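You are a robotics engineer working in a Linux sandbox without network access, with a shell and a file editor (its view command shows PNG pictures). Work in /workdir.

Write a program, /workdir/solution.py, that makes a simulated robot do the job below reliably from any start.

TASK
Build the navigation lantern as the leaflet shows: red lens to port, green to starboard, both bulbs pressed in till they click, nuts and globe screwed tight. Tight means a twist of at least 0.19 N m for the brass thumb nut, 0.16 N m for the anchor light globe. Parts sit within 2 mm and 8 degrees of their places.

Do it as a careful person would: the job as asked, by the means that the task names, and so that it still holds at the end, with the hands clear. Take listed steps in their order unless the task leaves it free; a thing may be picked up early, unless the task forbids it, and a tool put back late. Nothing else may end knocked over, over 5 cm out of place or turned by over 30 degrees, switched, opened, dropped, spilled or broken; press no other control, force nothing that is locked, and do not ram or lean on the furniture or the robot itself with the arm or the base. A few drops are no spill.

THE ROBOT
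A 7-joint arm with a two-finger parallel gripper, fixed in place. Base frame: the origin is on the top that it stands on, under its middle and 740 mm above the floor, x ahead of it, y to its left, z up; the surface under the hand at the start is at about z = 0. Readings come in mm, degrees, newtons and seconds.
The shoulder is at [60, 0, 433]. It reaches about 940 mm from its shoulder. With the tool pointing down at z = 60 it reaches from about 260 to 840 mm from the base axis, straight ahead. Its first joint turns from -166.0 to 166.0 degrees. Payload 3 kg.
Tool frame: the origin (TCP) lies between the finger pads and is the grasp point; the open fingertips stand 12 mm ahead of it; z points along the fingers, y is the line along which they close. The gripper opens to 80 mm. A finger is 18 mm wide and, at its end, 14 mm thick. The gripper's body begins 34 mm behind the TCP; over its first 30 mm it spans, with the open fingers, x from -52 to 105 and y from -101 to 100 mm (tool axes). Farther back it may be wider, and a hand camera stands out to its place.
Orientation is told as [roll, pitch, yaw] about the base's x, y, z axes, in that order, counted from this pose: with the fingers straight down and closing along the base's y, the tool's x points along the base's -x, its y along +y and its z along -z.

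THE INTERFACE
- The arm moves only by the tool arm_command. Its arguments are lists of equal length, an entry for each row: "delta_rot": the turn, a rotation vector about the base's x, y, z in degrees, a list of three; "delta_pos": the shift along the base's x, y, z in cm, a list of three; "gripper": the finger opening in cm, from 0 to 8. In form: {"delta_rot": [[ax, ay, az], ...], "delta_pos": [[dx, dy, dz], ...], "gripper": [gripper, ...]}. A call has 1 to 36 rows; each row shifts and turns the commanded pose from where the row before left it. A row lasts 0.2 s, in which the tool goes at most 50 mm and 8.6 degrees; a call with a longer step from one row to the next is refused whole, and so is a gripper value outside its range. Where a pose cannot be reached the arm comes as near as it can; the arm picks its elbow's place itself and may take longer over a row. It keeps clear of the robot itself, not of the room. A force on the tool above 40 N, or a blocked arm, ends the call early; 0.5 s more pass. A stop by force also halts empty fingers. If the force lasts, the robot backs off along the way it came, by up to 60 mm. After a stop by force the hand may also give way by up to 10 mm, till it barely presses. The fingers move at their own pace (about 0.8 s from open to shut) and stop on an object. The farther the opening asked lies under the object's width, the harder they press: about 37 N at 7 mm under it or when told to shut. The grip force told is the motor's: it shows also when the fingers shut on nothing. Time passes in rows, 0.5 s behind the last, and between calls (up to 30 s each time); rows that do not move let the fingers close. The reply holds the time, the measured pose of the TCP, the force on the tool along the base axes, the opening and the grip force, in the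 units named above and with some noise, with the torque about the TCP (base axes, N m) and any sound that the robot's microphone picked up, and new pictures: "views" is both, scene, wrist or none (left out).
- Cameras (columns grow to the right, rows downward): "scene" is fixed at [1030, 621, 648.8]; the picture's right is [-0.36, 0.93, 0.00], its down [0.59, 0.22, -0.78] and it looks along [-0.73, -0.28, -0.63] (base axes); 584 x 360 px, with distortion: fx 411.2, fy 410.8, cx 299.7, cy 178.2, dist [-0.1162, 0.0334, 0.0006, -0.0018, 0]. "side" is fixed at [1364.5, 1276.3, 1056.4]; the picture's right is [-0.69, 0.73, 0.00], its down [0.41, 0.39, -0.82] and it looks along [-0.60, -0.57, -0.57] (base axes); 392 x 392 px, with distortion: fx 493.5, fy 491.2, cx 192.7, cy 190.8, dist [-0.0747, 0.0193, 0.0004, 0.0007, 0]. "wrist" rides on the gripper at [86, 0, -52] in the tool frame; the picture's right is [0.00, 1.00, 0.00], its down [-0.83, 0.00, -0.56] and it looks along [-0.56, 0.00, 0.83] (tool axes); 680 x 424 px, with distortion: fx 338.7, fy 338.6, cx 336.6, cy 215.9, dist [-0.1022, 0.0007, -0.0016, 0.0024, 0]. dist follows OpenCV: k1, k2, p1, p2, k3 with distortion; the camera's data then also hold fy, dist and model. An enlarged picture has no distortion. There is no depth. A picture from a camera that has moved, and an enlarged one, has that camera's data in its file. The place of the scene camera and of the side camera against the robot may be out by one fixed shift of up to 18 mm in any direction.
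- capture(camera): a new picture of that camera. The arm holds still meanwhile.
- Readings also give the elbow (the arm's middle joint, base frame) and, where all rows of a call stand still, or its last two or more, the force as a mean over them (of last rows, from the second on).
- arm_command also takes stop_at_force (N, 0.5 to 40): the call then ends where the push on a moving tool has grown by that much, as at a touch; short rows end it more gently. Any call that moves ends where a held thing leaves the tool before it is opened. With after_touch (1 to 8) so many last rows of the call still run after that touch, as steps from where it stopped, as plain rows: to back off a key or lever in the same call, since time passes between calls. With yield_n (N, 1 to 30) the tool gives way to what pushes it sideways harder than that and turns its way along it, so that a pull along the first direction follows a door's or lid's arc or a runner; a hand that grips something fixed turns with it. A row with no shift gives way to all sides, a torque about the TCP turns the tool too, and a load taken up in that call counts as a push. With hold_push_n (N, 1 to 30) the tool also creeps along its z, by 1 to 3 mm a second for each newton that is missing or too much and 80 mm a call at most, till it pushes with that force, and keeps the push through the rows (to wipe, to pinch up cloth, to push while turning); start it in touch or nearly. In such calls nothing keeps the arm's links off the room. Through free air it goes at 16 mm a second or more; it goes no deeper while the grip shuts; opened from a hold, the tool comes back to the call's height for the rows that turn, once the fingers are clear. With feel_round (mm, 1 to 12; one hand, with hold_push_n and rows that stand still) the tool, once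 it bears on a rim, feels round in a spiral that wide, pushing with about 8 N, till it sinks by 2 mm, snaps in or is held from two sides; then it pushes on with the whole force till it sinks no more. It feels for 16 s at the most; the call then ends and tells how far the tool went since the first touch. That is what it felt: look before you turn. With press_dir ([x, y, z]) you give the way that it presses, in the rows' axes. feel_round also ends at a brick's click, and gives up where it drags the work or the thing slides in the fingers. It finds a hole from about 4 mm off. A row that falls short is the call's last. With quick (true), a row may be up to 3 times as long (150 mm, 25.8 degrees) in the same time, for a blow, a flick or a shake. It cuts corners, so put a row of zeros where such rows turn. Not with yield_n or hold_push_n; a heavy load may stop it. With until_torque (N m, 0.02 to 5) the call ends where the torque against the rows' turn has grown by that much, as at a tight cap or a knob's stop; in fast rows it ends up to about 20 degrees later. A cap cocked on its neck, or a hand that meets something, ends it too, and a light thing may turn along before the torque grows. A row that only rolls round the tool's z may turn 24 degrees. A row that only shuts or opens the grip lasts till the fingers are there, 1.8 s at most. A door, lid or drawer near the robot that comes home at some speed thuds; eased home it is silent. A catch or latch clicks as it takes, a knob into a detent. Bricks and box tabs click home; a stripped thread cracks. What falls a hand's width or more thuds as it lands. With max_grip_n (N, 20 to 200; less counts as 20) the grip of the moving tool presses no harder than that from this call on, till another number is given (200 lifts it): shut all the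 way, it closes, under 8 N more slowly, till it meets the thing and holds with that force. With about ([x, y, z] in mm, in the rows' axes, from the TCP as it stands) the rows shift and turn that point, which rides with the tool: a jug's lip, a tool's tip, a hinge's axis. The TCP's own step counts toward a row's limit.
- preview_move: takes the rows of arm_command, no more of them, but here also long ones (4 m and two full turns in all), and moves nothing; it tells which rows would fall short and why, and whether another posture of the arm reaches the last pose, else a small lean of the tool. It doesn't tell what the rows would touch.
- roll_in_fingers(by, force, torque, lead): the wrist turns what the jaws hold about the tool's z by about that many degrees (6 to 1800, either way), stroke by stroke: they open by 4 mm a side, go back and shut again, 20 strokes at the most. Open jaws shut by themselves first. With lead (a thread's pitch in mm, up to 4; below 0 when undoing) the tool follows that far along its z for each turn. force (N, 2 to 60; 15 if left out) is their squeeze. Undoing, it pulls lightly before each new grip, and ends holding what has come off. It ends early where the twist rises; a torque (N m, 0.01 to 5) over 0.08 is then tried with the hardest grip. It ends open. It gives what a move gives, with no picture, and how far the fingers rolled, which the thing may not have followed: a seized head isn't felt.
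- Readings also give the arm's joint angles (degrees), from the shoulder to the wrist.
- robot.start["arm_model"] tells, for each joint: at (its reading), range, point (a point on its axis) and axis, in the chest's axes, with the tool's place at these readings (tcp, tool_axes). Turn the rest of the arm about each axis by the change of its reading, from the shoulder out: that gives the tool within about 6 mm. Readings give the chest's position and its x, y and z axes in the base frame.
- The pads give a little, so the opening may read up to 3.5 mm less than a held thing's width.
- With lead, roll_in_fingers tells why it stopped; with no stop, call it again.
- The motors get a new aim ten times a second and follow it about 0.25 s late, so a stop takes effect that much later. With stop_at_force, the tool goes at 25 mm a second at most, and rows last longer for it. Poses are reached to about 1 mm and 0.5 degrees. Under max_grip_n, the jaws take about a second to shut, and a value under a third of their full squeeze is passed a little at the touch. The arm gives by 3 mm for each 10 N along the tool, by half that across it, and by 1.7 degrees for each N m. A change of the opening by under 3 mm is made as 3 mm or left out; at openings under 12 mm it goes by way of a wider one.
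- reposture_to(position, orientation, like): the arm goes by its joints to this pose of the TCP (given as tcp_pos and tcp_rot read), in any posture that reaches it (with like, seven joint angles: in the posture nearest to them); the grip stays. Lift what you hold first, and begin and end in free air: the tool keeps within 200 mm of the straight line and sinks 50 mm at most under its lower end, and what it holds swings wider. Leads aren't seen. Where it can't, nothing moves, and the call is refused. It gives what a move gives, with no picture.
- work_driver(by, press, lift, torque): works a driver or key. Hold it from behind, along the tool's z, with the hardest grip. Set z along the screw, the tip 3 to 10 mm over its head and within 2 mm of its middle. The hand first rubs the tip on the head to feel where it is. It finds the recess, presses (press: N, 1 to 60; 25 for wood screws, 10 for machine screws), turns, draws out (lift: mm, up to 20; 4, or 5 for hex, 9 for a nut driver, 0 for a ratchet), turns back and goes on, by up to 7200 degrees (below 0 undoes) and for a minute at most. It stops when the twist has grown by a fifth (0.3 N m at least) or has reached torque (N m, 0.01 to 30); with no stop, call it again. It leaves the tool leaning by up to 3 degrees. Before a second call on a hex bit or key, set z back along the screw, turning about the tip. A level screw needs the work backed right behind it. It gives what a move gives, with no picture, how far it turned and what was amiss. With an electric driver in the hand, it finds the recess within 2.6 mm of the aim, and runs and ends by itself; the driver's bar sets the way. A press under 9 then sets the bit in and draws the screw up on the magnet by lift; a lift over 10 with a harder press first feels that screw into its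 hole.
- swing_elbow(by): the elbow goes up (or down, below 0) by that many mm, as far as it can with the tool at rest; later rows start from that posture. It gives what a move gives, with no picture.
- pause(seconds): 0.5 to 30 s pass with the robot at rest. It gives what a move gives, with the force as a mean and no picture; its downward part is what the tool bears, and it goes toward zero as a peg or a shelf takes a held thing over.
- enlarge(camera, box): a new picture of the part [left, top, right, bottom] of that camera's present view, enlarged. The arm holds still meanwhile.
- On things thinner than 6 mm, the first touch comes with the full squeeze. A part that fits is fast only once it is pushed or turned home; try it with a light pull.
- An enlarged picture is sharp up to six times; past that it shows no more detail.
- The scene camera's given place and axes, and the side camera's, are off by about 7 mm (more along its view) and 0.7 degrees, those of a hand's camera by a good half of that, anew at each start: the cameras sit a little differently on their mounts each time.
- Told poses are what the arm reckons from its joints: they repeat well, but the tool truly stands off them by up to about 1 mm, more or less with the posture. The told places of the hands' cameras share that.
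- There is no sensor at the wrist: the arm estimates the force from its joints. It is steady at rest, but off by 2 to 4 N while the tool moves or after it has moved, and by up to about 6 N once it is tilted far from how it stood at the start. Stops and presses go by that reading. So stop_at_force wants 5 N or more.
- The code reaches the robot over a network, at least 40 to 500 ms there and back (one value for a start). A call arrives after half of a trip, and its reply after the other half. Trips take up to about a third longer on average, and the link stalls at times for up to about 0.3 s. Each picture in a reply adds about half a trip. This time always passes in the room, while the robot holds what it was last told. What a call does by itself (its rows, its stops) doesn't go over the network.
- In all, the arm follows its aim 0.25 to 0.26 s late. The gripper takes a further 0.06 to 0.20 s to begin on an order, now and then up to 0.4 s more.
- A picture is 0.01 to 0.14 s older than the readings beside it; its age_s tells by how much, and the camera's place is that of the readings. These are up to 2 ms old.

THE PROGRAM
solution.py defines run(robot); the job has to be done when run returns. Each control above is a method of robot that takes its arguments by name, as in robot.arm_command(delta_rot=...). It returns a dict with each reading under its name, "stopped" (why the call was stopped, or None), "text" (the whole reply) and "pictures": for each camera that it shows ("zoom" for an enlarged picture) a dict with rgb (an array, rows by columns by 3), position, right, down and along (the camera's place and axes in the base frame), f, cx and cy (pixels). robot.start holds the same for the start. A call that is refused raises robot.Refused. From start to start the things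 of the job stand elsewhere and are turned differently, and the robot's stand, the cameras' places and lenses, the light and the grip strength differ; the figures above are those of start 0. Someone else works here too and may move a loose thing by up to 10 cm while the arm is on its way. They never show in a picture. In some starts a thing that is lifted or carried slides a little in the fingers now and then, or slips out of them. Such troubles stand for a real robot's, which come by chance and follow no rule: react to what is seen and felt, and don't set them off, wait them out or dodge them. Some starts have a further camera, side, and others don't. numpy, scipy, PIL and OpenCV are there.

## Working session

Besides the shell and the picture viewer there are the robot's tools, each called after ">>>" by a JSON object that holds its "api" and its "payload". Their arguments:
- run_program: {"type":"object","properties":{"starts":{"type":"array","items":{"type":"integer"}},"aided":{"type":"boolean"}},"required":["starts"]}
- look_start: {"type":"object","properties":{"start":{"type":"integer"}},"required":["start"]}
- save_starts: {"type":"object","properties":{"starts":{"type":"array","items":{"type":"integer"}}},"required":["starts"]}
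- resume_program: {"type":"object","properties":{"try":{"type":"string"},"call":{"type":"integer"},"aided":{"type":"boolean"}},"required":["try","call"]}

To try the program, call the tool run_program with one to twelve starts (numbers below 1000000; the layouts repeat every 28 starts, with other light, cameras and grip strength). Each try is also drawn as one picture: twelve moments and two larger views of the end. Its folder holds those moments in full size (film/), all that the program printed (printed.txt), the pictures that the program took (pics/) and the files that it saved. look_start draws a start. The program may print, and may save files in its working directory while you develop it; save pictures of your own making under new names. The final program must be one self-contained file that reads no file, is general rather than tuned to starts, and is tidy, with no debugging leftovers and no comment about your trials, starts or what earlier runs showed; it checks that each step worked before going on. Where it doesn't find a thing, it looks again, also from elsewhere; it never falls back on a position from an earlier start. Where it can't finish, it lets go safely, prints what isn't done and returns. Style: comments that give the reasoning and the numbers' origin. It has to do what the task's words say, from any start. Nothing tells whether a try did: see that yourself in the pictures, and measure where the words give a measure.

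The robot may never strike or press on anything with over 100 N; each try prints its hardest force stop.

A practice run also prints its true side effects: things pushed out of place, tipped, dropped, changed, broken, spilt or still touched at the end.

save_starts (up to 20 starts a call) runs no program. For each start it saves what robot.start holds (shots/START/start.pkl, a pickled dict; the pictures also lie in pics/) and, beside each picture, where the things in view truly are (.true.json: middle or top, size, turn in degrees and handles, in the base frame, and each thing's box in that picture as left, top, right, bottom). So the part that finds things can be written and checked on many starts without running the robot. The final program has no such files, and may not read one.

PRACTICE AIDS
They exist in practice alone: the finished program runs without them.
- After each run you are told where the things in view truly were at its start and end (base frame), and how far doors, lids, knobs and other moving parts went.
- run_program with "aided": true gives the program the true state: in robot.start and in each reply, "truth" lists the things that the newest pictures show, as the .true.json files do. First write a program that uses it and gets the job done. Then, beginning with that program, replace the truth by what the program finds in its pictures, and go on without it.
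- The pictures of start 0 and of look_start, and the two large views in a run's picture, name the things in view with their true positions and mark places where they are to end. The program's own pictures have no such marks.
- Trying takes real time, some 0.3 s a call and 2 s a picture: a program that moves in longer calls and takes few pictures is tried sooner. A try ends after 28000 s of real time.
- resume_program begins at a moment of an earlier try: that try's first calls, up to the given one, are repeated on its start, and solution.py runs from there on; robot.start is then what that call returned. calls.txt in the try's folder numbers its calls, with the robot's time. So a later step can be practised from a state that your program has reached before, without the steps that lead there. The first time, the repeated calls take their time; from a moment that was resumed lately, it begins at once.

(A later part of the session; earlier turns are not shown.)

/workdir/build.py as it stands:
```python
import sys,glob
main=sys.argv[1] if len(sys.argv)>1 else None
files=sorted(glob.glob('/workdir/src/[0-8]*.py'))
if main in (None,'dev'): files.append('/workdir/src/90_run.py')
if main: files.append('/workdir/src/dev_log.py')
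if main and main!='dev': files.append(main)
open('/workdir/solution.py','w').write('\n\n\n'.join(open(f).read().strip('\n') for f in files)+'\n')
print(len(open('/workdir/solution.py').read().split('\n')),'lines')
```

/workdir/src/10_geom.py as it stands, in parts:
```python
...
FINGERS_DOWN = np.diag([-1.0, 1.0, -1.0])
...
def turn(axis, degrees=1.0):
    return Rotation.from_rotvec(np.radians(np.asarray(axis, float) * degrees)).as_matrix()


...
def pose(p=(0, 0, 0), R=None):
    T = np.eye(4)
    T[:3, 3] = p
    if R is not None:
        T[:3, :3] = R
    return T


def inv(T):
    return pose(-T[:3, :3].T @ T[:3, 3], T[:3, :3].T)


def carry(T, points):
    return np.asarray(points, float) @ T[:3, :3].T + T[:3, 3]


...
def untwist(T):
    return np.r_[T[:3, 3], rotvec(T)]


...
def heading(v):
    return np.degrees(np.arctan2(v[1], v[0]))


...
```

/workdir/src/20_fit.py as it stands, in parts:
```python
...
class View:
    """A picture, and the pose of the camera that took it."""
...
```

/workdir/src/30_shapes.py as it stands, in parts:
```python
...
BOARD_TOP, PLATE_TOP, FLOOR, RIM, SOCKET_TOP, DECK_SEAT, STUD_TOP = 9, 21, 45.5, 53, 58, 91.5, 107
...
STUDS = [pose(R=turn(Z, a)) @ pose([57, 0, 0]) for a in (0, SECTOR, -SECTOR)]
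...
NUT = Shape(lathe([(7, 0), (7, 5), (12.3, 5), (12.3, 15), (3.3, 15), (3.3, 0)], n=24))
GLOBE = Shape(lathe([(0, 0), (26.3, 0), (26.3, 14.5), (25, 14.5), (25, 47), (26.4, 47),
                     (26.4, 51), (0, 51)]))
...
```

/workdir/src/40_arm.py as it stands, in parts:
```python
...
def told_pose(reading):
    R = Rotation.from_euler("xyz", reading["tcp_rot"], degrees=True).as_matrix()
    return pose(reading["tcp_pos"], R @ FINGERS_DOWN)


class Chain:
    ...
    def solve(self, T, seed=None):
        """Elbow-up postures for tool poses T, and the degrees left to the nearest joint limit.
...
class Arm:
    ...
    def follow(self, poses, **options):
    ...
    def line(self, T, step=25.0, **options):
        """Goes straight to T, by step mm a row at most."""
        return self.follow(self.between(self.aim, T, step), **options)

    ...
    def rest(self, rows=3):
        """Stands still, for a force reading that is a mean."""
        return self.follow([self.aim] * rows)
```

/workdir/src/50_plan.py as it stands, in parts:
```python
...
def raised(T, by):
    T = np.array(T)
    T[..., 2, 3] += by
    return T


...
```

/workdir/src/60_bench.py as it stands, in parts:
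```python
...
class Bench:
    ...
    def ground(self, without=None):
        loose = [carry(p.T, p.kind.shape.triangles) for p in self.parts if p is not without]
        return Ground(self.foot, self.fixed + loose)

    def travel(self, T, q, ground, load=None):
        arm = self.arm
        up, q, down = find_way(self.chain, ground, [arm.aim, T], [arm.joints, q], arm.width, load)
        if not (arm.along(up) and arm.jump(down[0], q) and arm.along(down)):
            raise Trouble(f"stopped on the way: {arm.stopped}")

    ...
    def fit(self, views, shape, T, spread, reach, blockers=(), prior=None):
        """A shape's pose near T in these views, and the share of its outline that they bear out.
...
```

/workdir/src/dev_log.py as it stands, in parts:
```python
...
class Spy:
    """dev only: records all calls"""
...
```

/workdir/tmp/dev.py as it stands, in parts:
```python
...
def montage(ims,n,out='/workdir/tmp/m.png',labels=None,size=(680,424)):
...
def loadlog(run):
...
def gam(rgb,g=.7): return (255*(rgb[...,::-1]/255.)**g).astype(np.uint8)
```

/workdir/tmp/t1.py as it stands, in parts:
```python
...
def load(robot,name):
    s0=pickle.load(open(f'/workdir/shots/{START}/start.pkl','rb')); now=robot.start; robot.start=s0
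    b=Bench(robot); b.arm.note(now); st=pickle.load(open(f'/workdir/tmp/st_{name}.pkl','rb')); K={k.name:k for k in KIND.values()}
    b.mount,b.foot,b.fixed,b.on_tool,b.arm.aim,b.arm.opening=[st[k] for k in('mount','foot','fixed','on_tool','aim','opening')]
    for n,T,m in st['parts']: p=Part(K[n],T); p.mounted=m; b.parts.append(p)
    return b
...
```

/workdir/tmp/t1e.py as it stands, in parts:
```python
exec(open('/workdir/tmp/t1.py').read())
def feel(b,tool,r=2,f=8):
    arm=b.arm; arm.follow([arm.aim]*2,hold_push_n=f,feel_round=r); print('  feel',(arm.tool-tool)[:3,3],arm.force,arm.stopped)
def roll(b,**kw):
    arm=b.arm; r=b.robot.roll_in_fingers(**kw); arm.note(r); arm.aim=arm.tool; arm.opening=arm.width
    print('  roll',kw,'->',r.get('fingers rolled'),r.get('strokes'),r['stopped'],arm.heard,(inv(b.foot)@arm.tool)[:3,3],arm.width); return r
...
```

>>> {"api": "resume_program", "payload": {"try": "014_start20", "call": 380}}

```text
start 20: the program ran to its end; ended at 1562 s after 203 calls; force stops 0; side effects: none; picture: runs/017_start20/film.png
truly, at the start (base frame, mm): light screen middle [487.0, 392.0, 32.0], turned 1.0 degrees; light screen middle [529.0, 314.0, 32.0], turned 148.0 degrees; red side lens middle [766.0, 305.0, 32.0], turned -76.0 degrees; white stern lens middle [658.0, 351.0, 32.0], turned -19.0 degrees; green side lens middle [622.0, 233.0, 32.0], turned 101.0 degrees; lantern deck middle [195.0, 231.0, 18.0], turned 180.0 degrees; large lantern bulb middle [325.0, 155.0, 21.0], turned -9.0 degrees; small lantern bulb middle [103.0, 454.0, 18.0], turned 70.0 degrees; brass thumb nut middle [263.0, 356.0, 17.0], turned -61.0 degrees; brass thumb nut middle [170.0, 431.0, 17.0], turned -96.0 degrees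; brass thumb nut middle [32.0, 417.0, 17.0], turned 162.0 degrees; anchor light globe middle [4.0, 291.0, 37.0], turned 94.0 degrees
truly, at the end (base frame, mm): light screen middle [424.0, 292.0, 68.0], turned 24.0 degrees; light screen middle [366.0, 292.0, 68.0], turned 157.0 degrees; red side lens middle [423.0, 262.0, 68.0], turned -33.0 degrees; white stern lens middle [394.0, 309.0, 68.0], turned 90.0 degrees; green side lens middle [369.0, 262.0, 68.0], turned -146.0 degrees; lantern deck middle [395.0, 272.0, 100.0], turned -180.0 degrees; large lantern bulb middle [395.0, 280.0, 65.0], turned 71.0 degrees; small lantern bulb middle [395.0, 280.0, 115.0], turned -56.0 degrees; brass thumb nut middle [395.0, 223.0, 104.0], turned 78.0 degrees; brass thumb nut middle [448.0, 302.0, 104.0], turned 66.0 degrees; brass thumb nut middle [343.0, 301.0, 103.0], turned 124.0 degrees; anchor light globe middle [395.0, 280.0, 124.0], turned 68.0 degrees; lantern foot middle [395.0, 280.0, 58.0], turned -180.0 degrees; lantern kit board middle [395.0, 305.0, 9.0], turned 180.0 degrees; lantern leaflet middle [417.0, 15.0, 133.0], turned 180.0 degrees
truly, parts that move: blue mailer front wall turns from 90 (shut) to 0 (open) degrees: 0 at the start, 0 to 0 on the way, 0 at the end; blue mailer right front ear turns from 90 (shut) to 0 (open) degrees: -0 at the start, -0 to -0 on the way, -0 at the end
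.73] 0.99 gap 1.29
  roll {'by': 720, 'lead': 1.0, 'force': 15, 'torque': 0.25} -> 180.0 6 the twist at the wrist rose to the torque asked for  [ 57.    -0.1  109.79] 38.1
  deck [-0.02  0.13 91.57 -0.04  0.04  0.22] 0.74 nut [ 0.44  0.11 96.67] 0.99 gap 1.14
  roll {'by': 720, 'lead': 1.0, 'force': 15, 'torque': 0.25} -> 2.0 2 the twist at the wrist rose to the torque asked for  [-22.18  52.39 111.17] 37.7
  deck [ 0.11  0.03 90.72  0.14 -0.37 -0.02] 0.79 nut [ 0.51  0.23 96.22] 0.97 gap 1.52
  roll {'by': 720, 'lead': 1.0, 'force': 15, 'torque': 0.25} -> 448.0 8 None  [-21.63 -52.71 109.41] 38.1
  deck [-0.18  0.23 90.78 -0.01  0.32  0.29] 0.77 nut [ 1.   0.5 96.6] 0.99 gap 1.69
saved tight call 128
found 0.8601398601398601
small bulb pick fit 0.94 [-0.04  0.01 -0.18] [-0.13  0.26 -0.03] w 18.4 final False
  grip 17.0 28.7
  in hand 0.90 [-0.4  -0.14  0.54 -0.    0.64  0.12]
  set down True [-0.06 -0.03  0.24] [-1.1 -0.1  0.2]
small bulb pick fit 0.85 [-0.    0.01  0.25] [-0.42 -0.19  0.45] w 18.4 final False
  grip 17.3 29.4
  in hand 0.94 [-1.03 -0.05  0.37  0.08 -0.93 -0.38]
  set down True [ 0.45  0.55 -0.06] [ 0.2 -1.3  2.2]
small bulb pick fit 0.93 [ 0.04 -0.01 -0.  ] [-0.08 -0.09  0.15] w 18.4 final True
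  grip 18.4 28.3
  in hand 0.95 [-0.1   0.05  0.34 -0.08  0.51 -0.  ]
  foot [ 0.23  0.83 -0.85 -0.09 -0.07  0.14] [1.0, 1.0] [313, 520]
saved smallhover call 174
  settled 0 [ 0.08 -0.17 -0.4 ]
  push True [-0.22  0.33  2.6 ] [-0.4  2.4  4.5]
  rest [-0.22  0.33  2.7 ] [0.2 2.3 3.5]

press [-0.42  0.73  1.3 ] [-0.5  2.6  3.3] snap stopped in row 12: the force on the tool changed by as much as was asked; the commanded pose now lies on the row's line, as far along as the tool got
saved small call 181
globe pick fit 0.89 [ 0.04 -0.   -0.  ] [ 1.02  0.83 -0.9 ] w 52 final True
  grip 52.4 28.9
  in hand 0.78 [ 0.36 -0.14 -1.32  0.17 -0.85 -0.  ]
  foot [ 0.21  0.16 -0.33  0.12 -0.08  0.11] [1.0, 1.0] [333, 410]
saved globehover call 192
  settled 0 [ 0.08 -0.06  0.1 ]
  push True [1.18 1.24 8.5 ] [3.5 5.2 0. ]
  rest [1.18 1.24 8.5 ] [3.5 5.5 0.2]
  feel [1.18 1.24 8.5 ] [1.  1.4 3.2] stopped in row 2: it sank and bears again, or is held from two sides; the commanded pose is now the measured one
  roll {'by': 360, 'lead': 2.0, 'force': 15, 'torque': 0.21} -> 360.0 3 None  [ -0.61  -0.2  144.01] 66.0
  roll {'by': 360, 'lead': 2.0, 'force': 15, 'torque': 0.21} -> 323.0 5 the twist at the wrist rose to the torque asked for  [ -0.8   -0.5  142.11] 66.6
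```

```bash
cd /workdir && sed -n 1,75p runs/017_start20/printed.txt | cut -c1-170 | grep -v "pick fit\|  grip"; python - <<'E'
exec(open('/workdir/tmp/dev.py').read())
L=loadlog('017'); ims=[gam(e[2]['pictures']['zoom']['rgb']) for e in L if e[0]=='enlarge']
montage([ims[-8],ims[-7],ims[-5],ims[-4],ims[-2],ims[-1]],2)
E
```

```text
  in hand 0.85 [-0.69 -0.16  0.31 -0.29 -0.24 -0.25]
  foot [ 0.1   0.31 -0.26  0.01 -0.    0.2 ] [1.0, 1.0] [308, 268]
  settled 1 [0.04 0.09 0.05]
  push True [0.04 0.59 0.45] [-0.6 -0.5  0.3]
  rest [0.04 0.49 0.45] [-0.7 -0.5  0.2]
saved deck call 21
  in hand 0.95 [-1.8  -0.16  1.96  0.4   0.17 -0.  ]
  foot [ 0.02  0.66 -0.71  0.04 -0.13  0.1 ] [1.0, 1.0] [222, 51]
  settled 0 [ 0.2  -0.04  0.02]
  push True [-0.2  -0.74  7.52] [ 1.2  1.3 -1.7]
  rest [-0.2  -0.64  7.52] [-1.4 -1.  -1.8]
  deck [-0.85  0.37 91.21  0.06 -0.29  0.11] 0.79 nut [ -0.01   0.52 102.76] 0.98 gap 7.27
  roll {'by': 720.0, 'lead': 1.0, 'force': 15} -> 720.0 5 None  [ 57.07  -0.01 118.09] 37.7
  deck [-0.63  0.57 90.99  0.01 -0.3   0.16] 0.79 nut [ -0.55   0.4  101.01] 0.92 gap 5.72
  roll {'by': 720.0, 'lead': 1.0, 'force': 15} -> 720.0 5 None  [ 56.37  -0.31 117.39] 37.7
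  deck [-0.47  0.6  91.2   0.08 -0.27  0.19] 0.78 nut [-0.65  0.27 99.36] 0.96 gap 3.89
  roll {'by': 720.0, 'lead': 1.0, 'force': 15} -> 720.0 5 None  [ 56.18  -0.01 115.29] 37.7
  deck [-0.58  0.37 90.99  0.06 -0.26  0.2 ] 0.74 nut [-0.39  0.22 96.93] 0.95 gap 1.69
  roll {'by': 174.92684605973741, 'lead': 1.0, 'force': 15} -> 175.0 3 None  [ 56.88   0.29 114.09] 37.7
  deck [-0.78  0.3  91.44  0.15  0.29  0.21] 0.8 nut [-0.38  0.26 96.36] 0.97 gap 1.21
  in hand 0.89 [-2.27 -0.24  1.27  0.08 -0.79 -0.  ]
  foot [-0.11  0.56 -0.05 -0.03 -0.07  0.21] [0.99, 1.0] [304, 281]
  settled 3 [-0.06  0.21 -0.08]
  push True [-0.16  0.31  6.62] [-0.2  0.5  0.5]
  rest [-0.16  0.31  6.62] [-0.1  0.4  0.5]
  deck [-0.7   0.24 92.07 -0.38  0.44  0.02] 0.75 nut [  0.73  -0.27 102.08] 0.99 gap 6.21
  roll {'by': 720.0, 'lead': 1.0, 'force': 15} -> 720.0 5 None  [-22.39  52.48 114.97] 37.7
  deck [-0.22  0.15 91.27  0.11  0.15  0.21] 0.75 nut [  0.36   0.55 100.  ] 1.0 gap 4.58
  roll {'by': 720.0, 'lead': 1.0, 'force': 15} -> 720.0 5 None  [-22.09  52.68 112.87] 38.1
  deck [-0.34 -0.01 91.04  0.1   0.09  0.33] 0.75 nut [ 0.32  0.82 97.88] 1.0 gap 2.71
  roll {'by': 543.5023594440974, 'lead': 1.0, 'force': 15} -> 544.0 4 None  [-22.28  52.58 111.67] 38.1
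  deck [-0.23  0.05 91.21 -0.19  0.02  0.14] 0.78 nut [ 0.46  0.34 96.49] 0.98 gap 1.45
  in hand 0.94 [-0.17  0.04  1.24 -0.02  0.12 -0.  ]
  foot [-0.02  0.1  -0.13 -0.19  0.12 -0.15] [1.0, 1.0] [413, 520]
  settled 0 [0.22 0.11 0.13]
  push True [-0.48  0.01  6.33] [-0.6 -0.3  1.4]
  rest [-0.48  0.01  6.33] [-0.3 -0.2  1.1]
  deck [-0.09  0.86 91.1   0.34 -0.07  0.04] 0.74 nut [  0.54  -0.63 102.25] 0.99 gap 7.50
  roll {'by': 720.0, 'lead': 1.0, 'force': 15} -> 720.0 5 None  [-21.55 -52.92 116.81] 38.4
  deck [-0.22  0.72 91.01  0.06  0.17 -0.04] 0.8 nut [  0.78  -0.87 100.43] 0.99 gap 5.41
  roll {'by': 720.0, 'lead': 1.0, 'force': 15} -> 720.0 5 None  [-21.74 -52.72 114.01] 38.4
  deck [-0.1   0.77 91.17  0.17  0.17  0.01] 0.74 nut [ 0.58 -0.77 98.54] 0.99 gap 3.46
  roll {'by': 720.0, 'lead': 1.0, 'force': 15} -> 672.0 8 it turns too hard, or the strokes slip, at about 0.37 N m  [-21.64 -52.91 112.11] 38.8
  deck [-0.49  0.7  91.25 -0.19  0.21 -0.04] 0.73 nut [-0.99  0.15 96.67] 0.98 gap 1.16
saved nuts call 98
  roll {'by': 720, 'lead': 1.0, 'force': 15, 'torque': 0.08} -> 0.0 2 the twist at the wrist rose to the torque asked for  [ 56.99   0.1  110.89] 38.1
  deck [-0.32  0.47 91.05  0.25 -0.27  0.1 ] 0.72 nut [-0.01  0.32 96.39] 0.95 gap 1.07
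  roll {'by': 720, 'lead': 1.0, 'force': 15, 'torque': 0.08} -> 0.0 2 the twist at the wrist rose to the torque asked for  [-21.78  52.59 110.67] 37.7
  deck [-0.04  0.22 91.02  0.23 -0.33  0.11] 0.8 nut [ 0.39  0.48 96.68] 0.98 gap 1.57
  roll {'by': 720, 'lead': 1.0, 'force': 15, 'torque': 0.08} -> 0.0 2 the twist at the wrist rose to the torque asked for  [-21.43 -52.91 111.01] 37.7
  deck [-0.48  0.9  91.23 -0.14  0.25 -0.03] 0.7 nut [-1.27  0.12 96.73] 0.99 gap 1.29
  roll {'by': 720, 'lead': 1.0, 'force': 15, 'torque': 0.25} -> 180.0 6 the twist at the wrist rose to the torque asked for  [ 57.    -0.1  109.79] 38.1
  deck [-0.02  0.13 91.57 -0.04  0.04  0.22] 0.74 nut [ 0.44  0.11 96.67] 0.99 gap 1.14
  roll {'by': 720, 'lead': 1.0, 'force': 15, 'torque': 0.25} -> 2.0 2 the twist at the wrist rose to the torque asked for  [-22.18  52.39 111.17] 37.7
  deck [ 0.11  0.03 90.72  0.14 -0.37 -0.02] 0.79 nut [ 0.51  0.23 96.22] 0.97 gap 1.52
  roll {'by': 720, 'lead': 1.0, 'force': 15, 'torque': 0.25} -> 448.0 8 None  [-21.63 -52.71 109.41] 38.1
  deck [-0.18  0.23 90.78 -0.01  0.32  0.29] 0.77 nut [ 1.   0.5 96.6] 0.99 gap 1.69
saved tight call 128
found 0.8601398601398601
  in hand 0.90 [-0.4  -0.14  0.54 -0.    0.64  0.12]
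  set down True [-0.06 -0.03  0.24] [-1.1 -0.1  0.2]
  in hand 0.94 [-1.03 -0.05  0.37  0.08 -0.93 -0.38]
  set down True [ 0.45  0.55 -0.06] [ 0.2 -1.3  2.2]
```

View /workdir/tmp/m.png

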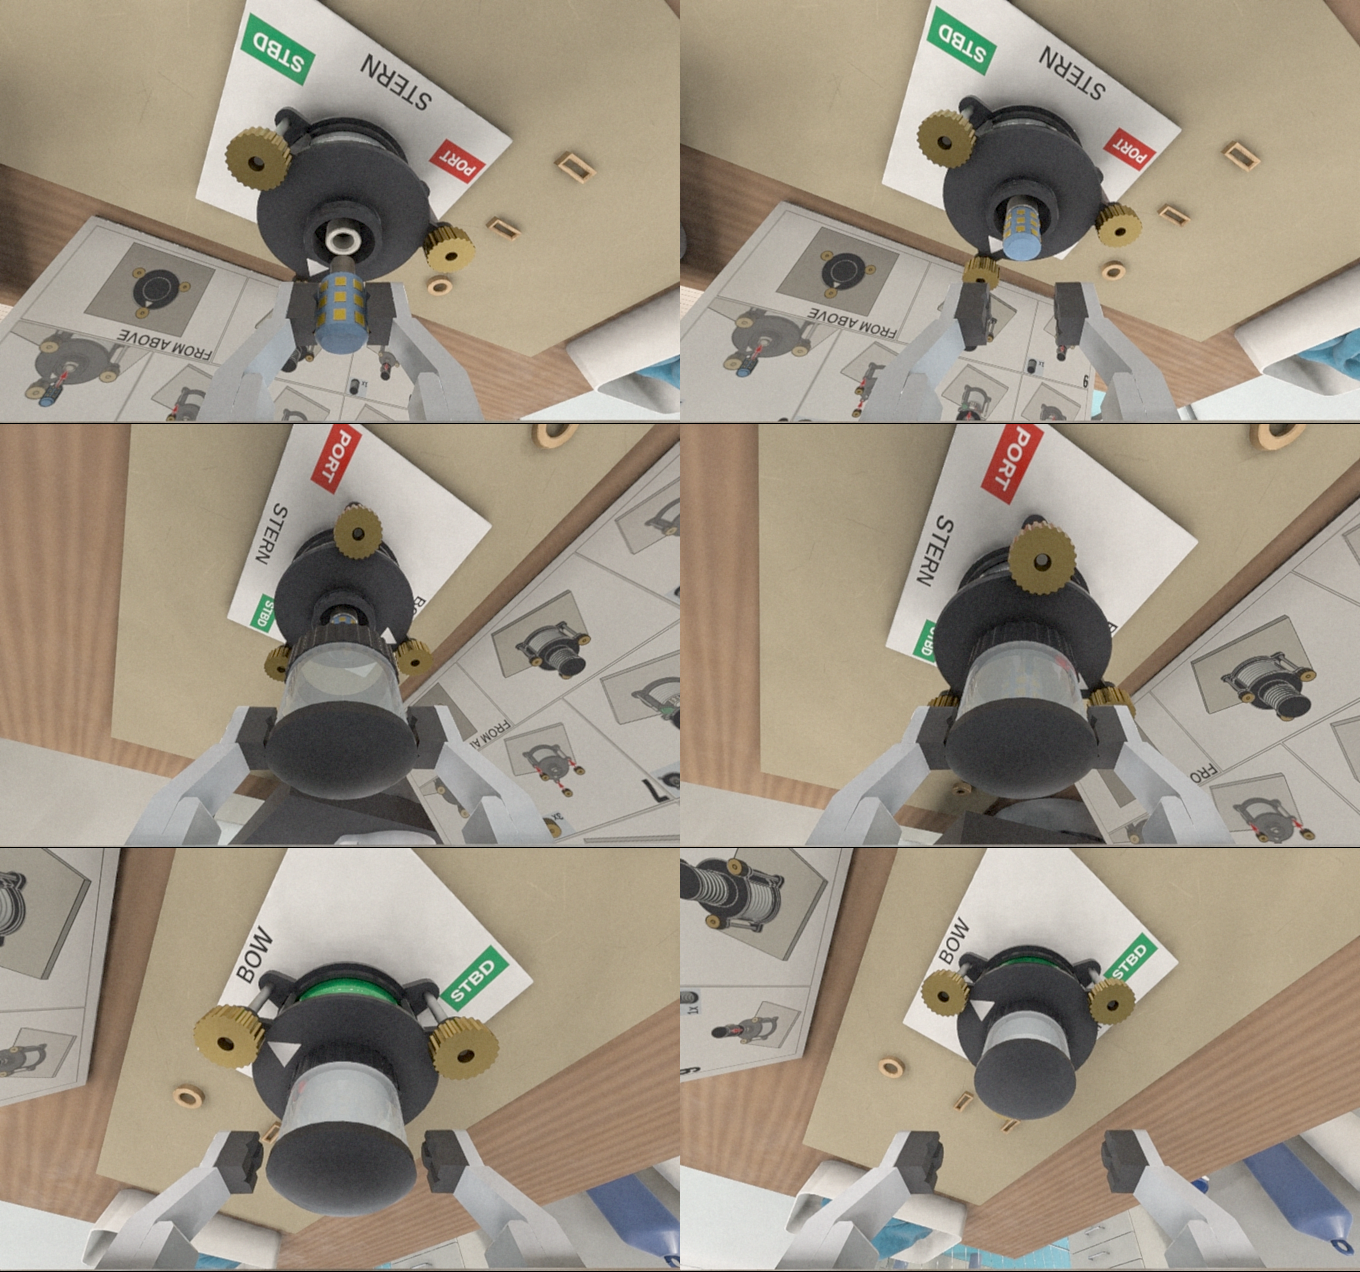

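```bash
cd /workdir && cat > tmp/t1f.py <<'E'
exec(open('/workdir/tmp/t1e.py').read().split('def run(')[0])
def yawof(b,i,name='brass thumb nut'):
    r=b.robot.capture(camera='wrist'); p=carry(b.foot@STUDS[i],[0,0,100])
    t=min([t for t in r['truth'] if t['name']==name],key=lambda t:np.linalg.norm(t['centre']-p)); return t['yaw'],t['centre'][2]
def spin(arm,by,step,**kw):
    n=int(abs(by)/step); return arm.follow([arm.aim@pose(R=turn(Z,by*k/n)) for k in range(1,n+1)],**kw)
def run(robot):
    robot=Spy(robot); b=load(robot,'nuts'); arm=b.arm; arm.aim=arm.tool
    tools=pickle.load(open('/workdir/tmp/st_nuttools.pkl','rb'))
    i=1
    T=pose(carry(b.foot@STUDS[i],[0,0,DECK_SEAT+19.5]),turn(Z,heading(tools[i][0][:3,1])-90)@FINGERS_DOWN)
    b.travel(raised(T,40),b.chain.solve(raised(T,40))[0][0],b.ground()); arm.line(T,10)
    print('joints',arm.joints,'yaw',yawof(b,i))
    for d in (-30,-30,10,10,10,10,10,10,-10,-10,-10,-10,-10,-10,-10,-10,-10,10):
        spin(arm,d,5); arm.rest(2); print('free',d,arm.torque,end='; ')
    print()
    for grip in (20,30,45,70):
        arm.grip(0,max_grip_n=grip); arm.rest(2); print('grip',arm.reply['grasp_force'],arm.torque,arm.force,yawof(b,i))
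        for k in range(10):
            spin(arm,6,3); t=arm.torque[2]; arm.rest(2); print('  ',round(heading(arm.tool[:3,1]),1),t,arm.torque[2],yawof(b,i),arm.heard)
        arm.grip(36); spin(arm,-70,10); spin(arm,10,5); arm.rest(2); print('open',arm.torque[2],yawof(b,i))
E
python build.py tmp/t1f.py; sed -n '476,480p' runs/017_start20/calls.txt
```

```text
1068 lines
476 1164.8 s roll_in_fingers
477 1165.1 s enlarge
478 1166.7 s arm_command
479 1171.1 s reposture_to
480 1172.9 s arm_command
```

>>> {"api": "resume_program", "payload": {"try": "017_start20", "call": 478, "aided": true}}

```text
start 20: the program ran to its end; ended at 1389 s after 191 calls; force stops 0; side effects: none; picture: runs/018_start20/film.png
truly, at the start (base frame, mm): light screen middle [487.0, 392.0, 32.0], turned 1.0 degrees; light screen middle [529.0, 314.0, 32.0], turned 148.0 degrees; red side lens middle [766.0, 305.0, 32.0], turned -76.0 degrees; white stern lens middle [658.0, 351.0, 32.0], turned -19.0 degrees; green side lens middle [622.0, 233.0, 32.0], turned 101.0 degrees; lantern deck middle [195.0, 231.0, 18.0], turned 180.0 degrees; large lantern bulb middle [325.0, 155.0, 21.0], turned -9.0 degrees; small lantern bulb middle [103.0, 454.0, 18.0], turned 70.0 degrees; brass thumb nut middle [263.0, 356.0, 17.0], turned -61.0 degrees; brass thumb nut middle [170.0, 431.0, 17.0], turned -96.0 degrees; brass thumb nut middle [32.0, 417.0, 17.0], turned 162.0 degrees; anchor light globe middle [4.0, 291.0, 37.0], turned 94.0 degrees
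truly, at the end (base frame, mm): light screen middle [425.0, 292.0, 68.0], turned 24.0 degrees; light screen middle [366.0, 292.0, 68.0], turned 157.0 degrees; red side lens middle [423.0, 262.0, 68.0], turned -33.0 degrees; white stern lens middle [395.0, 309.0, 68.0], turned 90.0 degrees; green side lens middle [369.0, 262.0, 68.0], turned -146.0 degrees; lantern deck middle [395.0, 272.0, 100.0], turned 180.0 degrees; large lantern bulb middle [395.0, 280.0, 65.0], turned 71.0 degrees; small lantern bulb middle [105.0, 454.0, 18.0], turned -19.0 degrees; brass thumb nut middle [395.0, 223.0, 104.0], turned 78.0 degrees; brass thumb nut middle [448.0, 302.0, 104.0], turned 2.0 degrees; brass thumb nut middle [343.0, 302.0, 103.0], turned 129.0 degrees; anchor light globe middle [4.0, 291.0, 37.0], turned 94.0 degrees; lantern foot middle [395.0, 280.0, 58.0], turned 180.0 degrees; lantern kit board middle [395.0, 305.0, 9.0], turned 180.0 degrees; lantern leaflet middle [417.0, 15.0, 133.0], turned 180.0 degrees; instrument board middle [565.0, 500.0, -211.0], turned 180.0 degrees
truly, parts that move: blue mailer front wall turns from 90 (shut) to 0 (open) degrees: 0 at the start, 0 to 0 on the way, 0 at the end; blue mailer right front ear turns from 90 (shut) to 0 (open) degrees: -0 at the start, -0 to -0 on the way, -0 at the end
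joints [ 38.4  29.4  -0.4 135.9   0.7  15.   94.8] yaw (77.0, 104.0)
free -30 [0.08 0.09 0.1 ]; free -30 [ 0.06 -0.12  0.02]; free 10 [0.07 0.05 0.06]; free 10 [ 0.01 -0.19  0.07]; free 10 [ 0.11 -0.05  0.11]; free 10 [ 0.05 -0.17  0.22]; free 10 [-0.05 -0.15  0.28]; free 10 [ 0.13 -0.15  0.21]; free -10 [0.1  0.15 0.18]; free -10 [ 0.08 -0.17  0.12]; free -10 [-0.08  0.08  0.2 ]; free -10 [ 0.04 -0.09  0.07]; free -10 [ 0.17 -0.12 -0.13]; free -10 [-0.05 -0.07  0.01]; free -10 [ 0.05 -0.08  0.2 ]; free -10 [-0.11 -0.05  0.2 ]; free -10 [-0.14 -0.06  0.07]; free 10 [-0.02  0.12  0.02]; 
grip 17.3 [0.01 0.04 0.05] [-0.4  0.7  2. ] (77.0, 104.0)
   106.4 0.1 0.11 (76.0, 104.0) 
   100.4 0.16 0.11 (76.0, 104.0) 
   94.2 0.01 0.05 (76.0, 104.0) 
   88.5 0.3 0.17 (74.0, 104.0) 
   82.4 0.36 0.28 (68.0, 104.0) 
   76.5 0.49 0.32 (63.0, 104.0) 
   70.3 0.4 0.27 (57.0, 104.0) 
   64.2 0.35 0.21 (51.0, 104.0) 
   58.3 0.35 0.25 (48.0, 104.0) 
   52.3 0.47 0.28 (47.0, 104.0) 
open 0.13 (47.0, 104.0)
grip 27.4 [0.04 0.03 0.15] [0.4 0.5 0.6] (47.0, 104.0)
   106.4 0.35 0.24 (46.0, 104.0) 
   100.3 0.21 0.09 (46.0, 104.0) 
   94.3 0.21 0.12 (46.0, 104.0) 
   88.4 0.34 0.26 (45.0, 104.0) 
   82.6 0.25 0.13 (40.0, 104.0) 
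   76.4 0.33 0.18 (35.0, 104.0) 
   70.5 0.39 0.28 (34.0, 104.0) 
   64.3 0.19 0.1 (33.0, 104.0) 
   58.4 0.16 0.13 (33.0, 104.0) 
   52.1 0.05 0.01 (33.0, 104.0) 
open 0.02 (33.0, 104.0)
grip 36.0 [ 0.04 -0.36 -0.02] [-1.7  2.4  3.5] (33.0, 104.0)
   106.6 0.25 0.1 (33.0, 104.0) 
   100.4 0.3 0.13 (28.0, 104.0) 
   94.6 0.58 0.31 (22.0, 104.0) 
   88.6 0.6 0.42 (16.0, 104.0) 
   82.5 0.48 0.29 (11.0, 104.0) 
   76.6 0.41 0.23 (7.0, 104.0) 
   70.6 0.23 0.1 (6.0, 104.0) 
   64.5 0.42 0.28 (6.0, 104.0) 
   58.0 0.17 -0.01 (6.0, 104.0) 
   52.4 0.1 -0.06 (6.0, 104.0) 
open 0.22 (6.0, 104.0)
grip 35.5 [-0.22 -0.08  0.21] [-1.1  2.6  0.6] (6.0, 104.0)
   106.6 0.51 0.24 (5.0, 104.0) 
   100.5 0.36 0.18 (4.0, 104.0) 
   94.3 0.24 -0.01 (4.0, 104.0) 
   88.2 0.16 -0.05 (4.0, 104.0) 
   82.2 0.07 -0.09 (4.0, 104.0) 
   76.7 0.18 0.18 (4.0, 104.0) 
   70.7 0.48 0.27 (3.0, 104.0) 
   64.5 0.41 0.31 (2.0, 104.0) 
   58.3 0.22 0.16 (2.0, 104.0) 
   52.4 0.11 0.02 (2.0, 104.0) 
open 0.18 (2.0, 104.0)
```

```bash
cd /workdir
cat > tmp/t1g.py <<'E'
exec(open('/workdir/tmp/t1f.py').read().split('def run(')[0])
def run(robot):
    robot=Spy(robot); b=load(robot,'globehover'); arm=b.arm; arm.aim=arm.tool; arm.opening=arm.width
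    Y_=lambda: yawof(b,0,'anchor light globe')
    print('joints',arm.joints,'yaw',Y_(),arm.reply.get("joints allow a turn about the tool's z of"))
    for tq in (0.21,0.25,0.3,0.35,0.4):
        roll(b,by=360,lead=3.0,force=15,torque=tq); print(Y_())
    spin(arm,-120,10); spin(arm,10,5)
    arm.grip(0,max_grip_n=200); arm.rest(2); print('grip',arm.reply['grasp_force'],arm.torque,arm.force,Y_())
    for k in range(24):
        spin(arm,8,3); t=arm.torque[2]; h=arm.heard; arm.rest(2); print('  ',round(heading(arm.tool[:3,1]),1),t,arm.torque[2],Y_(),h,arm.heard)
E
python build.py tmp/t1g.py; tail -5 runs/017_start20/calls.txt; python - <<'E'
exec(open('/workdir/tmp/dev.py').read())
exec(open('/workdir/tmp/t1.py').read().split('def overlay')[0])
class R: pass
L=loadlog('017'); r=R(); r.start=[e for e in L if e[2] and 'tcp_pos' in e[2]][-1][2]
b=load(r,'globehover')
for e in L[194:]:
    if e[0]=='enlarge':
        v=View(e[2]['pictures']['zoom'],None,w); v.camera=v.told@b.mount
        best=max([b.fit([v],GLOBE,b.foot@pose([0,0,z]),[1,1,3,.5,.5,.01],3) for z in (96,99,102,105)],key=lambda f:f[1])
        print(untwist(inv(b.foot)@best[0]),best[1],(inv(b.foot)@tool)[:3,3])
    elif e[2] and 'width' in e[2]: w=e[2]['width']; tool=told_pose(e[2])
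E
```

```text
1058 lines
578 1521.7 s enlarge
579 1559.8 s roll_in_fingers
580 1560.1 s enlarge
581 1561.8 s arm_command
582 1562.1 s enlarge
[ -1.47   0.41 102.91  -1.05   0.13  -0.  ] 0.7692307692307693 [ -0.52  -0.81 147.11]
[ 0.73 -0.82 98.26 -0.74 -1.   -0.  ] 0.7584269662921348 [ -0.61  -0.2  144.01]
[ 0.12 -0.37 96.38  0.17  0.02  0.  ] 0.7653631284916202 [ -0.8   -0.5  142.11]
[ 0.35 -0.53 95.61 -0.28 -0.64 -0.  ] 0.8867924528301887 [ -0.96  -0.43 192.71]
```

>>> {"api": "resume_program", "payload": {"try": "017_start20", "call": 581, "aided": true}}

```text
start 20: the program crashed; ended at 1563 s after 0 calls; force stops 0; side effects: none; picture: runs/019_start20/film.png
truly, at the start (base frame, mm): light screen middle [487.0, 392.0, 32.0], turned 1.0 degrees; light screen middle [529.0, 314.0, 32.0], turned 148.0 degrees; red side lens middle [766.0, 305.0, 32.0], turned -76.0 degrees; white stern lens middle [658.0, 351.0, 32.0], turned -19.0 degrees; green side lens middle [622.0, 233.0, 32.0], turned 101.0 degrees; lantern deck middle [195.0, 231.0, 18.0], turned 180.0 degrees; large lantern bulb middle [325.0, 155.0, 21.0], turned -9.0 degrees; small lantern bulb middle [103.0, 454.0, 18.0], turned 70.0 degrees; brass thumb nut middle [263.0, 356.0, 17.0], turned -61.0 degrees; brass thumb nut middle [170.0, 431.0, 17.0], turned -96.0 degrees; brass thumb nut middle [32.0, 417.0, 17.0], turned 162.0 degrees; anchor light globe middle [4.0, 291.0, 37.0], turned 94.0 degrees
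truly, at the end (base frame, mm): light screen middle [424.0, 292.0, 68.0], turned 24.0 degrees; light screen middle [366.0, 292.0, 68.0], turned 157.0 degrees; white stern lens middle [394.0, 309.0, 68.0], turned 90.0 degrees; green side lens middle [369.0, 262.0, 68.0], turned -146.0 degrees; lantern deck middle [395.0, 272.0, 100.0], turned -180.0 degrees; small lantern bulb middle [395.0, 280.0, 116.0], turned -57.0 degrees; brass thumb nut middle [395.0, 223.0, 104.0], turned 78.0 degrees; brass thumb nut middle [448.0, 301.0, 104.0], turned 66.0 degrees; brass thumb nut middle [343.0, 301.0, 103.0], turned 124.0 degrees; anchor light globe middle [395.0, 280.0, 124.0], turned 64.0 degrees; lantern foot middle [395.0, 280.0, 58.0], turned -180.0 degrees; lantern kit board middle [395.0, 305.0, 9.0], turned 180.0 degrees; lantern leaflet middle [417.0, 15.0, 133.0], turned 180.0 degrees
truly, parts that move: blue mailer right front ear turns from 90 (shut) to 0 (open) degrees: -0 at the start, -0 to -0 on the way, -0 at the end; blue mailer front wall turns from 90 (shut) to 0 (open) degrees: 0 at the start, 0 to 0 on the way, 0 at the end; blue mailer left front ear turns from 90 (shut) to 0 (open) degrees: -0 at the start, -0 to -0 on the way, -0 at the end
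Traceback (most recent call last):
  File "solution.py", line 1047, in <module>
    exec(open('/workdir/tmp/t1f.py').read().split('def run(')[0])
    ~~~~^^^^^^^^^^^^^^^^^^^^^^^^^^^^^^^^^^^^^^^^^^^^^^^^^^^^^^^^^
  File "<string>", line 1
    exec(open('/workdir/tmp/t1e.py').read().split('
                                                  ^
SyntaxError: unterminated string literal (detected at line 1)
```

```bash
cd /workdir && python - <<'E'
e=open('tmp/t1e.py').read(); f=open('tmp/t1f.py').read(); g=open('tmp/t1g.py').read()
h=e[e.index('def feel'):e.index('def run(')]+f[f.index('def yawof'):f.index('def run(robot)')]
open('tmp/t1.py','a').write(h)
open('tmp/t1g.py','w').write("exec(open('/workdir/tmp/t1.py').read())\n"+g[g.index('\n')+1:])
E
python build.py tmp/t1g.py
```

```text
1058 lines
```

>>> {"api": "resume_program", "payload": {"try": "017_start20", "call": 579, "aided": true}}

```text
start 20: the program ran to its end; ended at 1710 s after 88 calls; force stops 0; side effects: nl globe is still touched; picture: runs/020_start20/film.png
truly, at the start (base frame, mm): light screen middle [487.0, 392.0, 32.0], turned 1.0 degrees; light screen middle [529.0, 314.0, 32.0], turned 148.0 degrees; red side lens middle [766.0, 305.0, 32.0], turned -76.0 degrees; white stern lens middle [658.0, 351.0, 32.0], turned -19.0 degrees; green side lens middle [622.0, 233.0, 32.0], turned 101.0 degrees; lantern deck middle [195.0, 231.0, 18.0], turned 180.0 degrees; large lantern bulb middle [325.0, 155.0, 21.0], turned -9.0 degrees; small lantern bulb middle [103.0, 454.0, 18.0], turned 70.0 degrees; brass thumb nut middle [263.0, 356.0, 17.0], turned -61.0 degrees; brass thumb nut middle [170.0, 431.0, 17.0], turned -96.0 degrees; brass thumb nut middle [32.0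, 417.0, 17.0], turned 162.0 degrees; anchor light globe middle [4.0, 291.0, 37.0], turned 94.0 degrees
truly, at the end (base frame, mm): light screen middle [424.0, 292.0, 68.0], turned 23.0 degrees; light screen middle [366.0, 292.0, 68.0], turned 157.0 degrees; white stern lens middle [395.0, 309.0, 68.0], turned 90.0 degrees; lantern deck middle [395.0, 272.0, 100.0], turned 179.0 degrees; small lantern bulb middle [395.0, 280.0, 116.0], turned -58.0 degrees; brass thumb nut middle [395.0, 223.0, 104.0], turned 77.0 degrees; brass thumb nut middle [448.0, 301.0, 104.0], turned 66.0 degrees; brass thumb nut middle [343.0, 302.0, 103.0], turned 124.0 degrees; anchor light globe middle [395.0, 280.0, 124.0], turned 47.0 degrees; lantern foot middle [395.0, 280.0, 58.0], turned 180.0 degrees; lantern kit board middle [395.0, 305.0, 9.0], turned 180.0 degrees; lantern leaflet middle [417.0, 15.0, 133.0], turned 180.0 degrees; instrument board middle [565.0, 500.0, -211.0], turned 180.0 degrees
truly, parts that move: blue mailer right front ear turns from 90 (shut) to 0 (open) degrees: -0 at the start, -0 to -0 on the way, -0 at the end; blue mailer front wall turns from 90 (shut) to 0 (open) degrees: 0 at the start, 0 to 0 on the way, 0 at the end; blue mailer left front ear turns from 90 (shut) to 0 (open) degrees: -0 at the start, -0 to -0 on the way, -0 at the end
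joints [ 51.8  19.7  -9.5 147.9   8.8  12.4   4.3] yaw (64.0, 124.0) None
  roll {'by': 360, 'lead': 3.0, 'force': 15, 'torque': 0.21} -> 2.0 2 the twist at the wrist rose to the torque asked for  [ -0.7   -0.4  142.01] 65.6
(56.0, 124.0)
  roll {'by': 360, 'lead': 3.0, 'force': 15, 'torque': 0.25} -> 1.0 2 the twist at the wrist rose to the torque asked for  [ -0.7   -0.3  141.81] 65.6
(52.0, 124.0)
  roll {'by': 360, 'lead': 3.0, 'force': 15, 'torque': 0.3} -> 2.0 2 the twist at the wrist rose to the torque asked for  [ -0.7   -0.1  141.81] 66.0
(49.0, 124.0)
  roll {'by': 360, 'lead': 3.0, 'force': 15, 'torque': 0.35} -> 1.0 2 the twist at the wrist rose to the torque asked for  [ -0.6   -0.3  141.71] 66.3
(49.0, 124.0)
  roll {'by': 360, 'lead': 3.0, 'force': 15, 'torque': 0.4} -> 1.0 2 the twist at the wrist rose to the torque asked for  [ -0.7   -0.8  141.71] 67.0
(50.0, 124.0)
grip 36.1 [-0.13 -0.08  0.14] [-0.9  1.8  1.2] (50.0, 124.0)
   -166.8 1.75 1.73 (48.0, 124.0)  
   -175.6 1.46 1.34 (48.0, 124.0)  
   176.3 1.06 0.97 (48.0, 124.0)  
   169.0 1.66 1.61 (48.0, 124.0)  
   160.7 1.31 1.22 (48.0, 124.0)  
   151.7 0.97 0.94 (48.0, 124.0)  
   145.1 1.65 1.66 (47.0, 124.0)  
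   136.4 1.29 1.22 (47.0, 124.0)  
   127.8 0.95 0.92 (47.0, 124.0)  
   120.3 1.4 1.37 (47.0, 124.0)  
   112.4 1.29 1.26 (47.0, 124.0)  
   104.0 0.95 0.91 (47.0, 124.0)  
   96.8 1.52 1.45 (47.0, 124.0)  
   88.2 1.1 1.09 (47.0, 124.0)  
   80.4 1.25 1.2 (47.0, 124.0)  
   72.5 1.41 1.3 (47.0, 124.0)  
   64.2 1.07 1.07 (47.0, 124.0)  
   57.0 1.47 1.4 (47.0, 124.0)  
   48.4 1.14 1.07 (47.0, 124.0)  
   39.6 0.75 0.72 (47.0, 124.0)  
   32.7 1.42 1.41 (47.0, 124.0)  
   24.3 1.29 1.24 (47.0, 124.0)  
   15.7 1.0 0.99 (47.0, 124.0)  
   8.8 1.47 1.45 (47.0, 124.0)
```

```bash
cd /workdir
cat tmp/foot3.py; cat tmp/geo.py | head -40; cat shots/3/pics/000_scene.true.json | head -c 700
```

```text
exec(open('/workdir/tmp/dev.py').read())
log=pickle.load(open('/workdir/runs/005_start2/log.pkl','rb'))
x,cams=pickle.load(open('/workdir/tmp/cal005.pkl','rb'))
V={};T={}
for i in range(22):
    if log[i][0].startswith('footw'): cur=cams[i]@pose([0,0,-4])
    else: V[i]=View(log[i][1]); T[i]=cur
G={}
for i,v in V.items():
    c=np.sqrt(v.smooth.mean(2)+4); gx=cv2.Sobel(c,cv2.CV_32F,1,0); gy=cv2.Sobel(c,cv2.CV_32F,0,1)
    G[i]=np.dstack([gx,gy])
def energy(P,Tn):
    # P: (...,n,3), Tn: tangents
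    tot=0
    for i,v in V.items():
        uv=v.pixels(carry(T[i],P)); d=unit(v.pixels(carry(T[i],P+.05*Tn))-uv)
        g=v.sample(uv.reshape(-1,P.shape[-2],2),G[i]).reshape(uv.shape)
        e=np.abs(g[...,0]*d[...,1]-g[...,1]*d[...,0])*v.within(uv,2)
        tot=tot+np.minimum(e,1.2).mean(-1)
    return tot
def show(E,ext,name):
    E=np.clip((E-np.percentile(E,5))/(E.max()-np.percentile(E,5)),0,1)
    im=cv2.applyColorMap((E[::-1]*255).astype(np.uint8),cv2.COLORMAP_INFERNO); im=cv2.resize(im,None,fx=3,fy=3)
    s=3/0.25
    for r in np.arange(np.ceil(ext[0]/5)*5,ext[1],5): cv2.putText(im,'%d'%r,(int((r-ext[0])*s)-6,im.shape[0]-3),0,.35,(255,255,255)); cv2.line(im,(int((r-ext[0])*s)+1,0),(int((r-ext[0])*s)+1,8),(255,255,255))
    for z in np.arange(np.ceil(ext[2]/5)*5,ext[3],5): cv2.putText(im,'%d'%z,(2,im.shape[0]-int((z-ext[2])*s)+2),0,.35,(255,255,255))
    return im
def peaks(E,a,b,n=16):
    m=(E==cv2.dilate(E.astype(np.float32),np.ones((7,5)))) if E.dtype==np.float32 else None
    k=np.argwhere(m); k=k[np.argsort(-E[m])][:n]
    print([(float(a[j]),float(b[i]),round(float(E[i,j]),1)) for i,j in k])
rs=np.arange(4,52,.25); zs=np.arange(18,60,.25); a=np.radians(np.arange(0,360,5))
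E=np.array([energy(np.stack([rs[:,None]*np.cos(a),rs[:,None]*np.sin(a),np.full((len(rs),len(a)),z)],-1),np.stack([-np.sin(a),np.cos(a),0*a],-1)) for z in zs],np.float32)
peaks(E,rs,zs); im1=show(E,(4,52,18,60),'')
ts=np.arange(-10,10,.25); u=np.arange(18,42,1.5)
E=0
for A in (112.5,-112.5):
    R=turn(Z,A)
    E=E+np.array([energy(np.stack([u+0*ts[:,None],ts[:,None]+0*u,np.full((len(ts),len(u)),z)],-1)@R.T,R[:,0]) for z in zs],np.float32)
peaks(E,ts,zs); im2=show(E,(-10,10,18,60),'')
u=np.arange(-2.5,2.6,.5); E=0
for A in (112.5,-112.5):
    R=turn(Z,A)
    E=E+np.array([energy(np.stack([rs[:,None]+0*u,0*rs[:,None]+u,np.full((len(rs),len(u)),z)],-1)@R.T,R[:,1]) for z in zs],np.float32)
peaks(E,rs,zs); im3=show(E,(4,52,18,60),'')
cv2.imwrite('/workdir/tmp/m.png',np.hstack([im1,im2,im3]))
# triangulate by-hand points
def tri(obs):
    A=0;b=0
    for i,uv in obs:
        v=V[i]; v.camera=inv(T[i]); d=unit(v.rays([uv])[0]); M=np.eye(3)-np.outer(d,d); A=A+M; b=b+M@v.camera[:3,3]
    return np.linalg.solve(A,b)
p=tri([(1,(127,318)),(4,(126,590-424)),(7,(826-680,819-424)),(17,(1249-680,1616-1272))]); print('stbd stud',p,np.hypot(*p[:2]),heading(p))
p=tri([(1,(574,317)),(4,(575,588-424)),(7,(1234-680,818-424)),(17,(809-680,1620-1272))]); print('port stud',p,np.hypot(*p[:2]),heading(p))
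p=tri([(12,(139,1143-848)),(15,(350,1465-1272)),(17,(1027-680,1283-1272))]); print('bow stud',p)
p=tri([(1,(349,261)),(4,(350,661-424)),(7,(1029-680,702-424)),(12,(348,1109-848)),(17,(1028-680,1508-1272))]); print('socket',p)
exec(open('/workdir/tmp/dev.py').read())
def fitgeo(build,names,g0,gs,views,T0,ps,vs=(.4,.4,.4,.04,.04,.04),reach=3,blockers=None,inner=.5,count=500):
    """views: list of (View, T_cam_world). unknown: geometry, pose, per-view"""
    g0=np.array(g0,float); ng=len(g0); n=ng+6+6*len(views)
    spread=np.r_[gs,ps,np.tile(vs,len(views))]; x=np.zeros(n)
    place=lambda x,i: twist(x[ng+6+6*i:ng+12+6*i])@views[i][1]@T0@twist(x[ng:ng+6])
    blur=reach/2
    while True:
        shs=build(*(g0+x[:ng])); dsh=[build(*(g0+x[:ng]+.002*e)) for e in np.eye(ng)]
        rows=[]; sup=[]
        for i,(v,_) in enumerate(views):
          for m,sh in enumerate(shs):
            bl=[(o,place(x,i)) for o in shs if o is not sh]+([] if blockers is None else [(b,place(x,i)) for b in blockers])
            s=Sighting(v,sh,lambda y:place(x,i)@twist(y),bl,inner=inner,count=count); s.match(np.zeros(6),2.5*blur)
            if not s.seen: continue
            P=s.points; run=sh.end-sh.start; t=np.clip(((P[:,None]-sh.start)*run).sum(2)/(run*run).sum(1),0,1)
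            k=np.linalg.norm(sh.start+run*t[...,None]-P[:,None],axis=2).argmin(1); t=t[np.arange(len(P)),k][:,None]
            T=place(x,i); sigma=max(.8,blur*s.scale)
            w=s.worth*np.exp(-.5*(s.offsets/sigma)**2); b=w.argmax(1); ar=np.arange(len(P)); miss=s.offsets[ar,b]; w=np.sqrt(w[ar,b]*np.where(s.rim,1,inner)*100/count)/max(.4,.5*sigma)
            s.equations(np.zeros(6),blur); sup.append(round(float(s.support),2))
            J=np.zeros((len(P),n)); mv=lambda T,P:((v.pixels(carry(T,P))-s.uv)*s.normal).sum(1)
            for j in range(ng): d=dsh[j][m]; J[:,j]=mv(T,d.start[k]*(1-t)+d.end[k]*t)/.002
            for j in list(range(ng,ng+6))+list(range(ng+6+6*i,ng+12+6*i)): J[:,j]=mv(place(x+.01*np.eye(n)[j],i),P)/.01
            rows.append((J*w[:,None],miss*w))
        rows.append((np.diag(1/spread),-x/spread))
        J=np.vstack([r[0] for r in rows]); x=x+np.linalg.lstsq(J,np.concatenate([r[1] for r in rows]),rcond=None)[0]
        if blur<.08: break
        blur*=.8
    sd=np.sqrt(np.diag(np.linalg.inv(J.T@J)))
    print(', '.join('%s=%.2f(%.2f)'%a for a in zip(names.split(),g0+x[:ng],sd)),'| pose',untwist(T0@twist(x[ng:ng+6])),'support',sup)
    shs=build(*(g0+x[:ng]))
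    fitgeo.T=[place(x,i) for i in range(len(views))]
    return [overlay(v,[(sh,place(x,i)) for sh in shs]) for i,(v,_) in enumerate(views)]
{"time_s": 0.0, "things": [{"name": "light screen", "centre": [184.0, -152.0, 32.0], "size": [27.0, 16.0, 46.0], "yaw": 62.0, "tilt": 0, "foot_top_z": [9.0, 55.0], "box": [283, 182, 290, 198]}, {"name": "light screen", "centre": [452.0, -96.0, 32.0], "size": [27.0, 16.0, 46.0], "yaw": -72.0, "tilt": 0, "foot_top_z": [9.0, 55.0], "box": [357, 154, 366, 168]}, {"name": "red side lens", "centre": [164.0, 102.0, 32.0], "size": [15.0, 58.0, 45.0], "yaw": -122.0, "tilt": 0, "foot_top_z": [9.0, 54.0], "box": [261, 130, 274, 141]}, {"name": "white stern lens", "centre": [318.0, 170.0, 32.0], "size": [21.0, 68.0, 45.0], "yaw": -59.0, "tilt": 0, "foot_top_z": [9.0, 54.0], "box": [294, 106, 308, 123]},
```

```bash
cd /workdir && python - <<'E'
exec(open('/workdir/tmp/dev.py').read())
ns=[1,2,3,5,7,9,13,16,18,21,23,26]
ims=[pickle.load(open(f'shots/{n}/start.pkl','rb'))['pictures']['scene']['rgb'][...,::-1] for n in ns]
montage(ims,3,labels=ns,size=(584,360))
E
```

```text
(no output)
```

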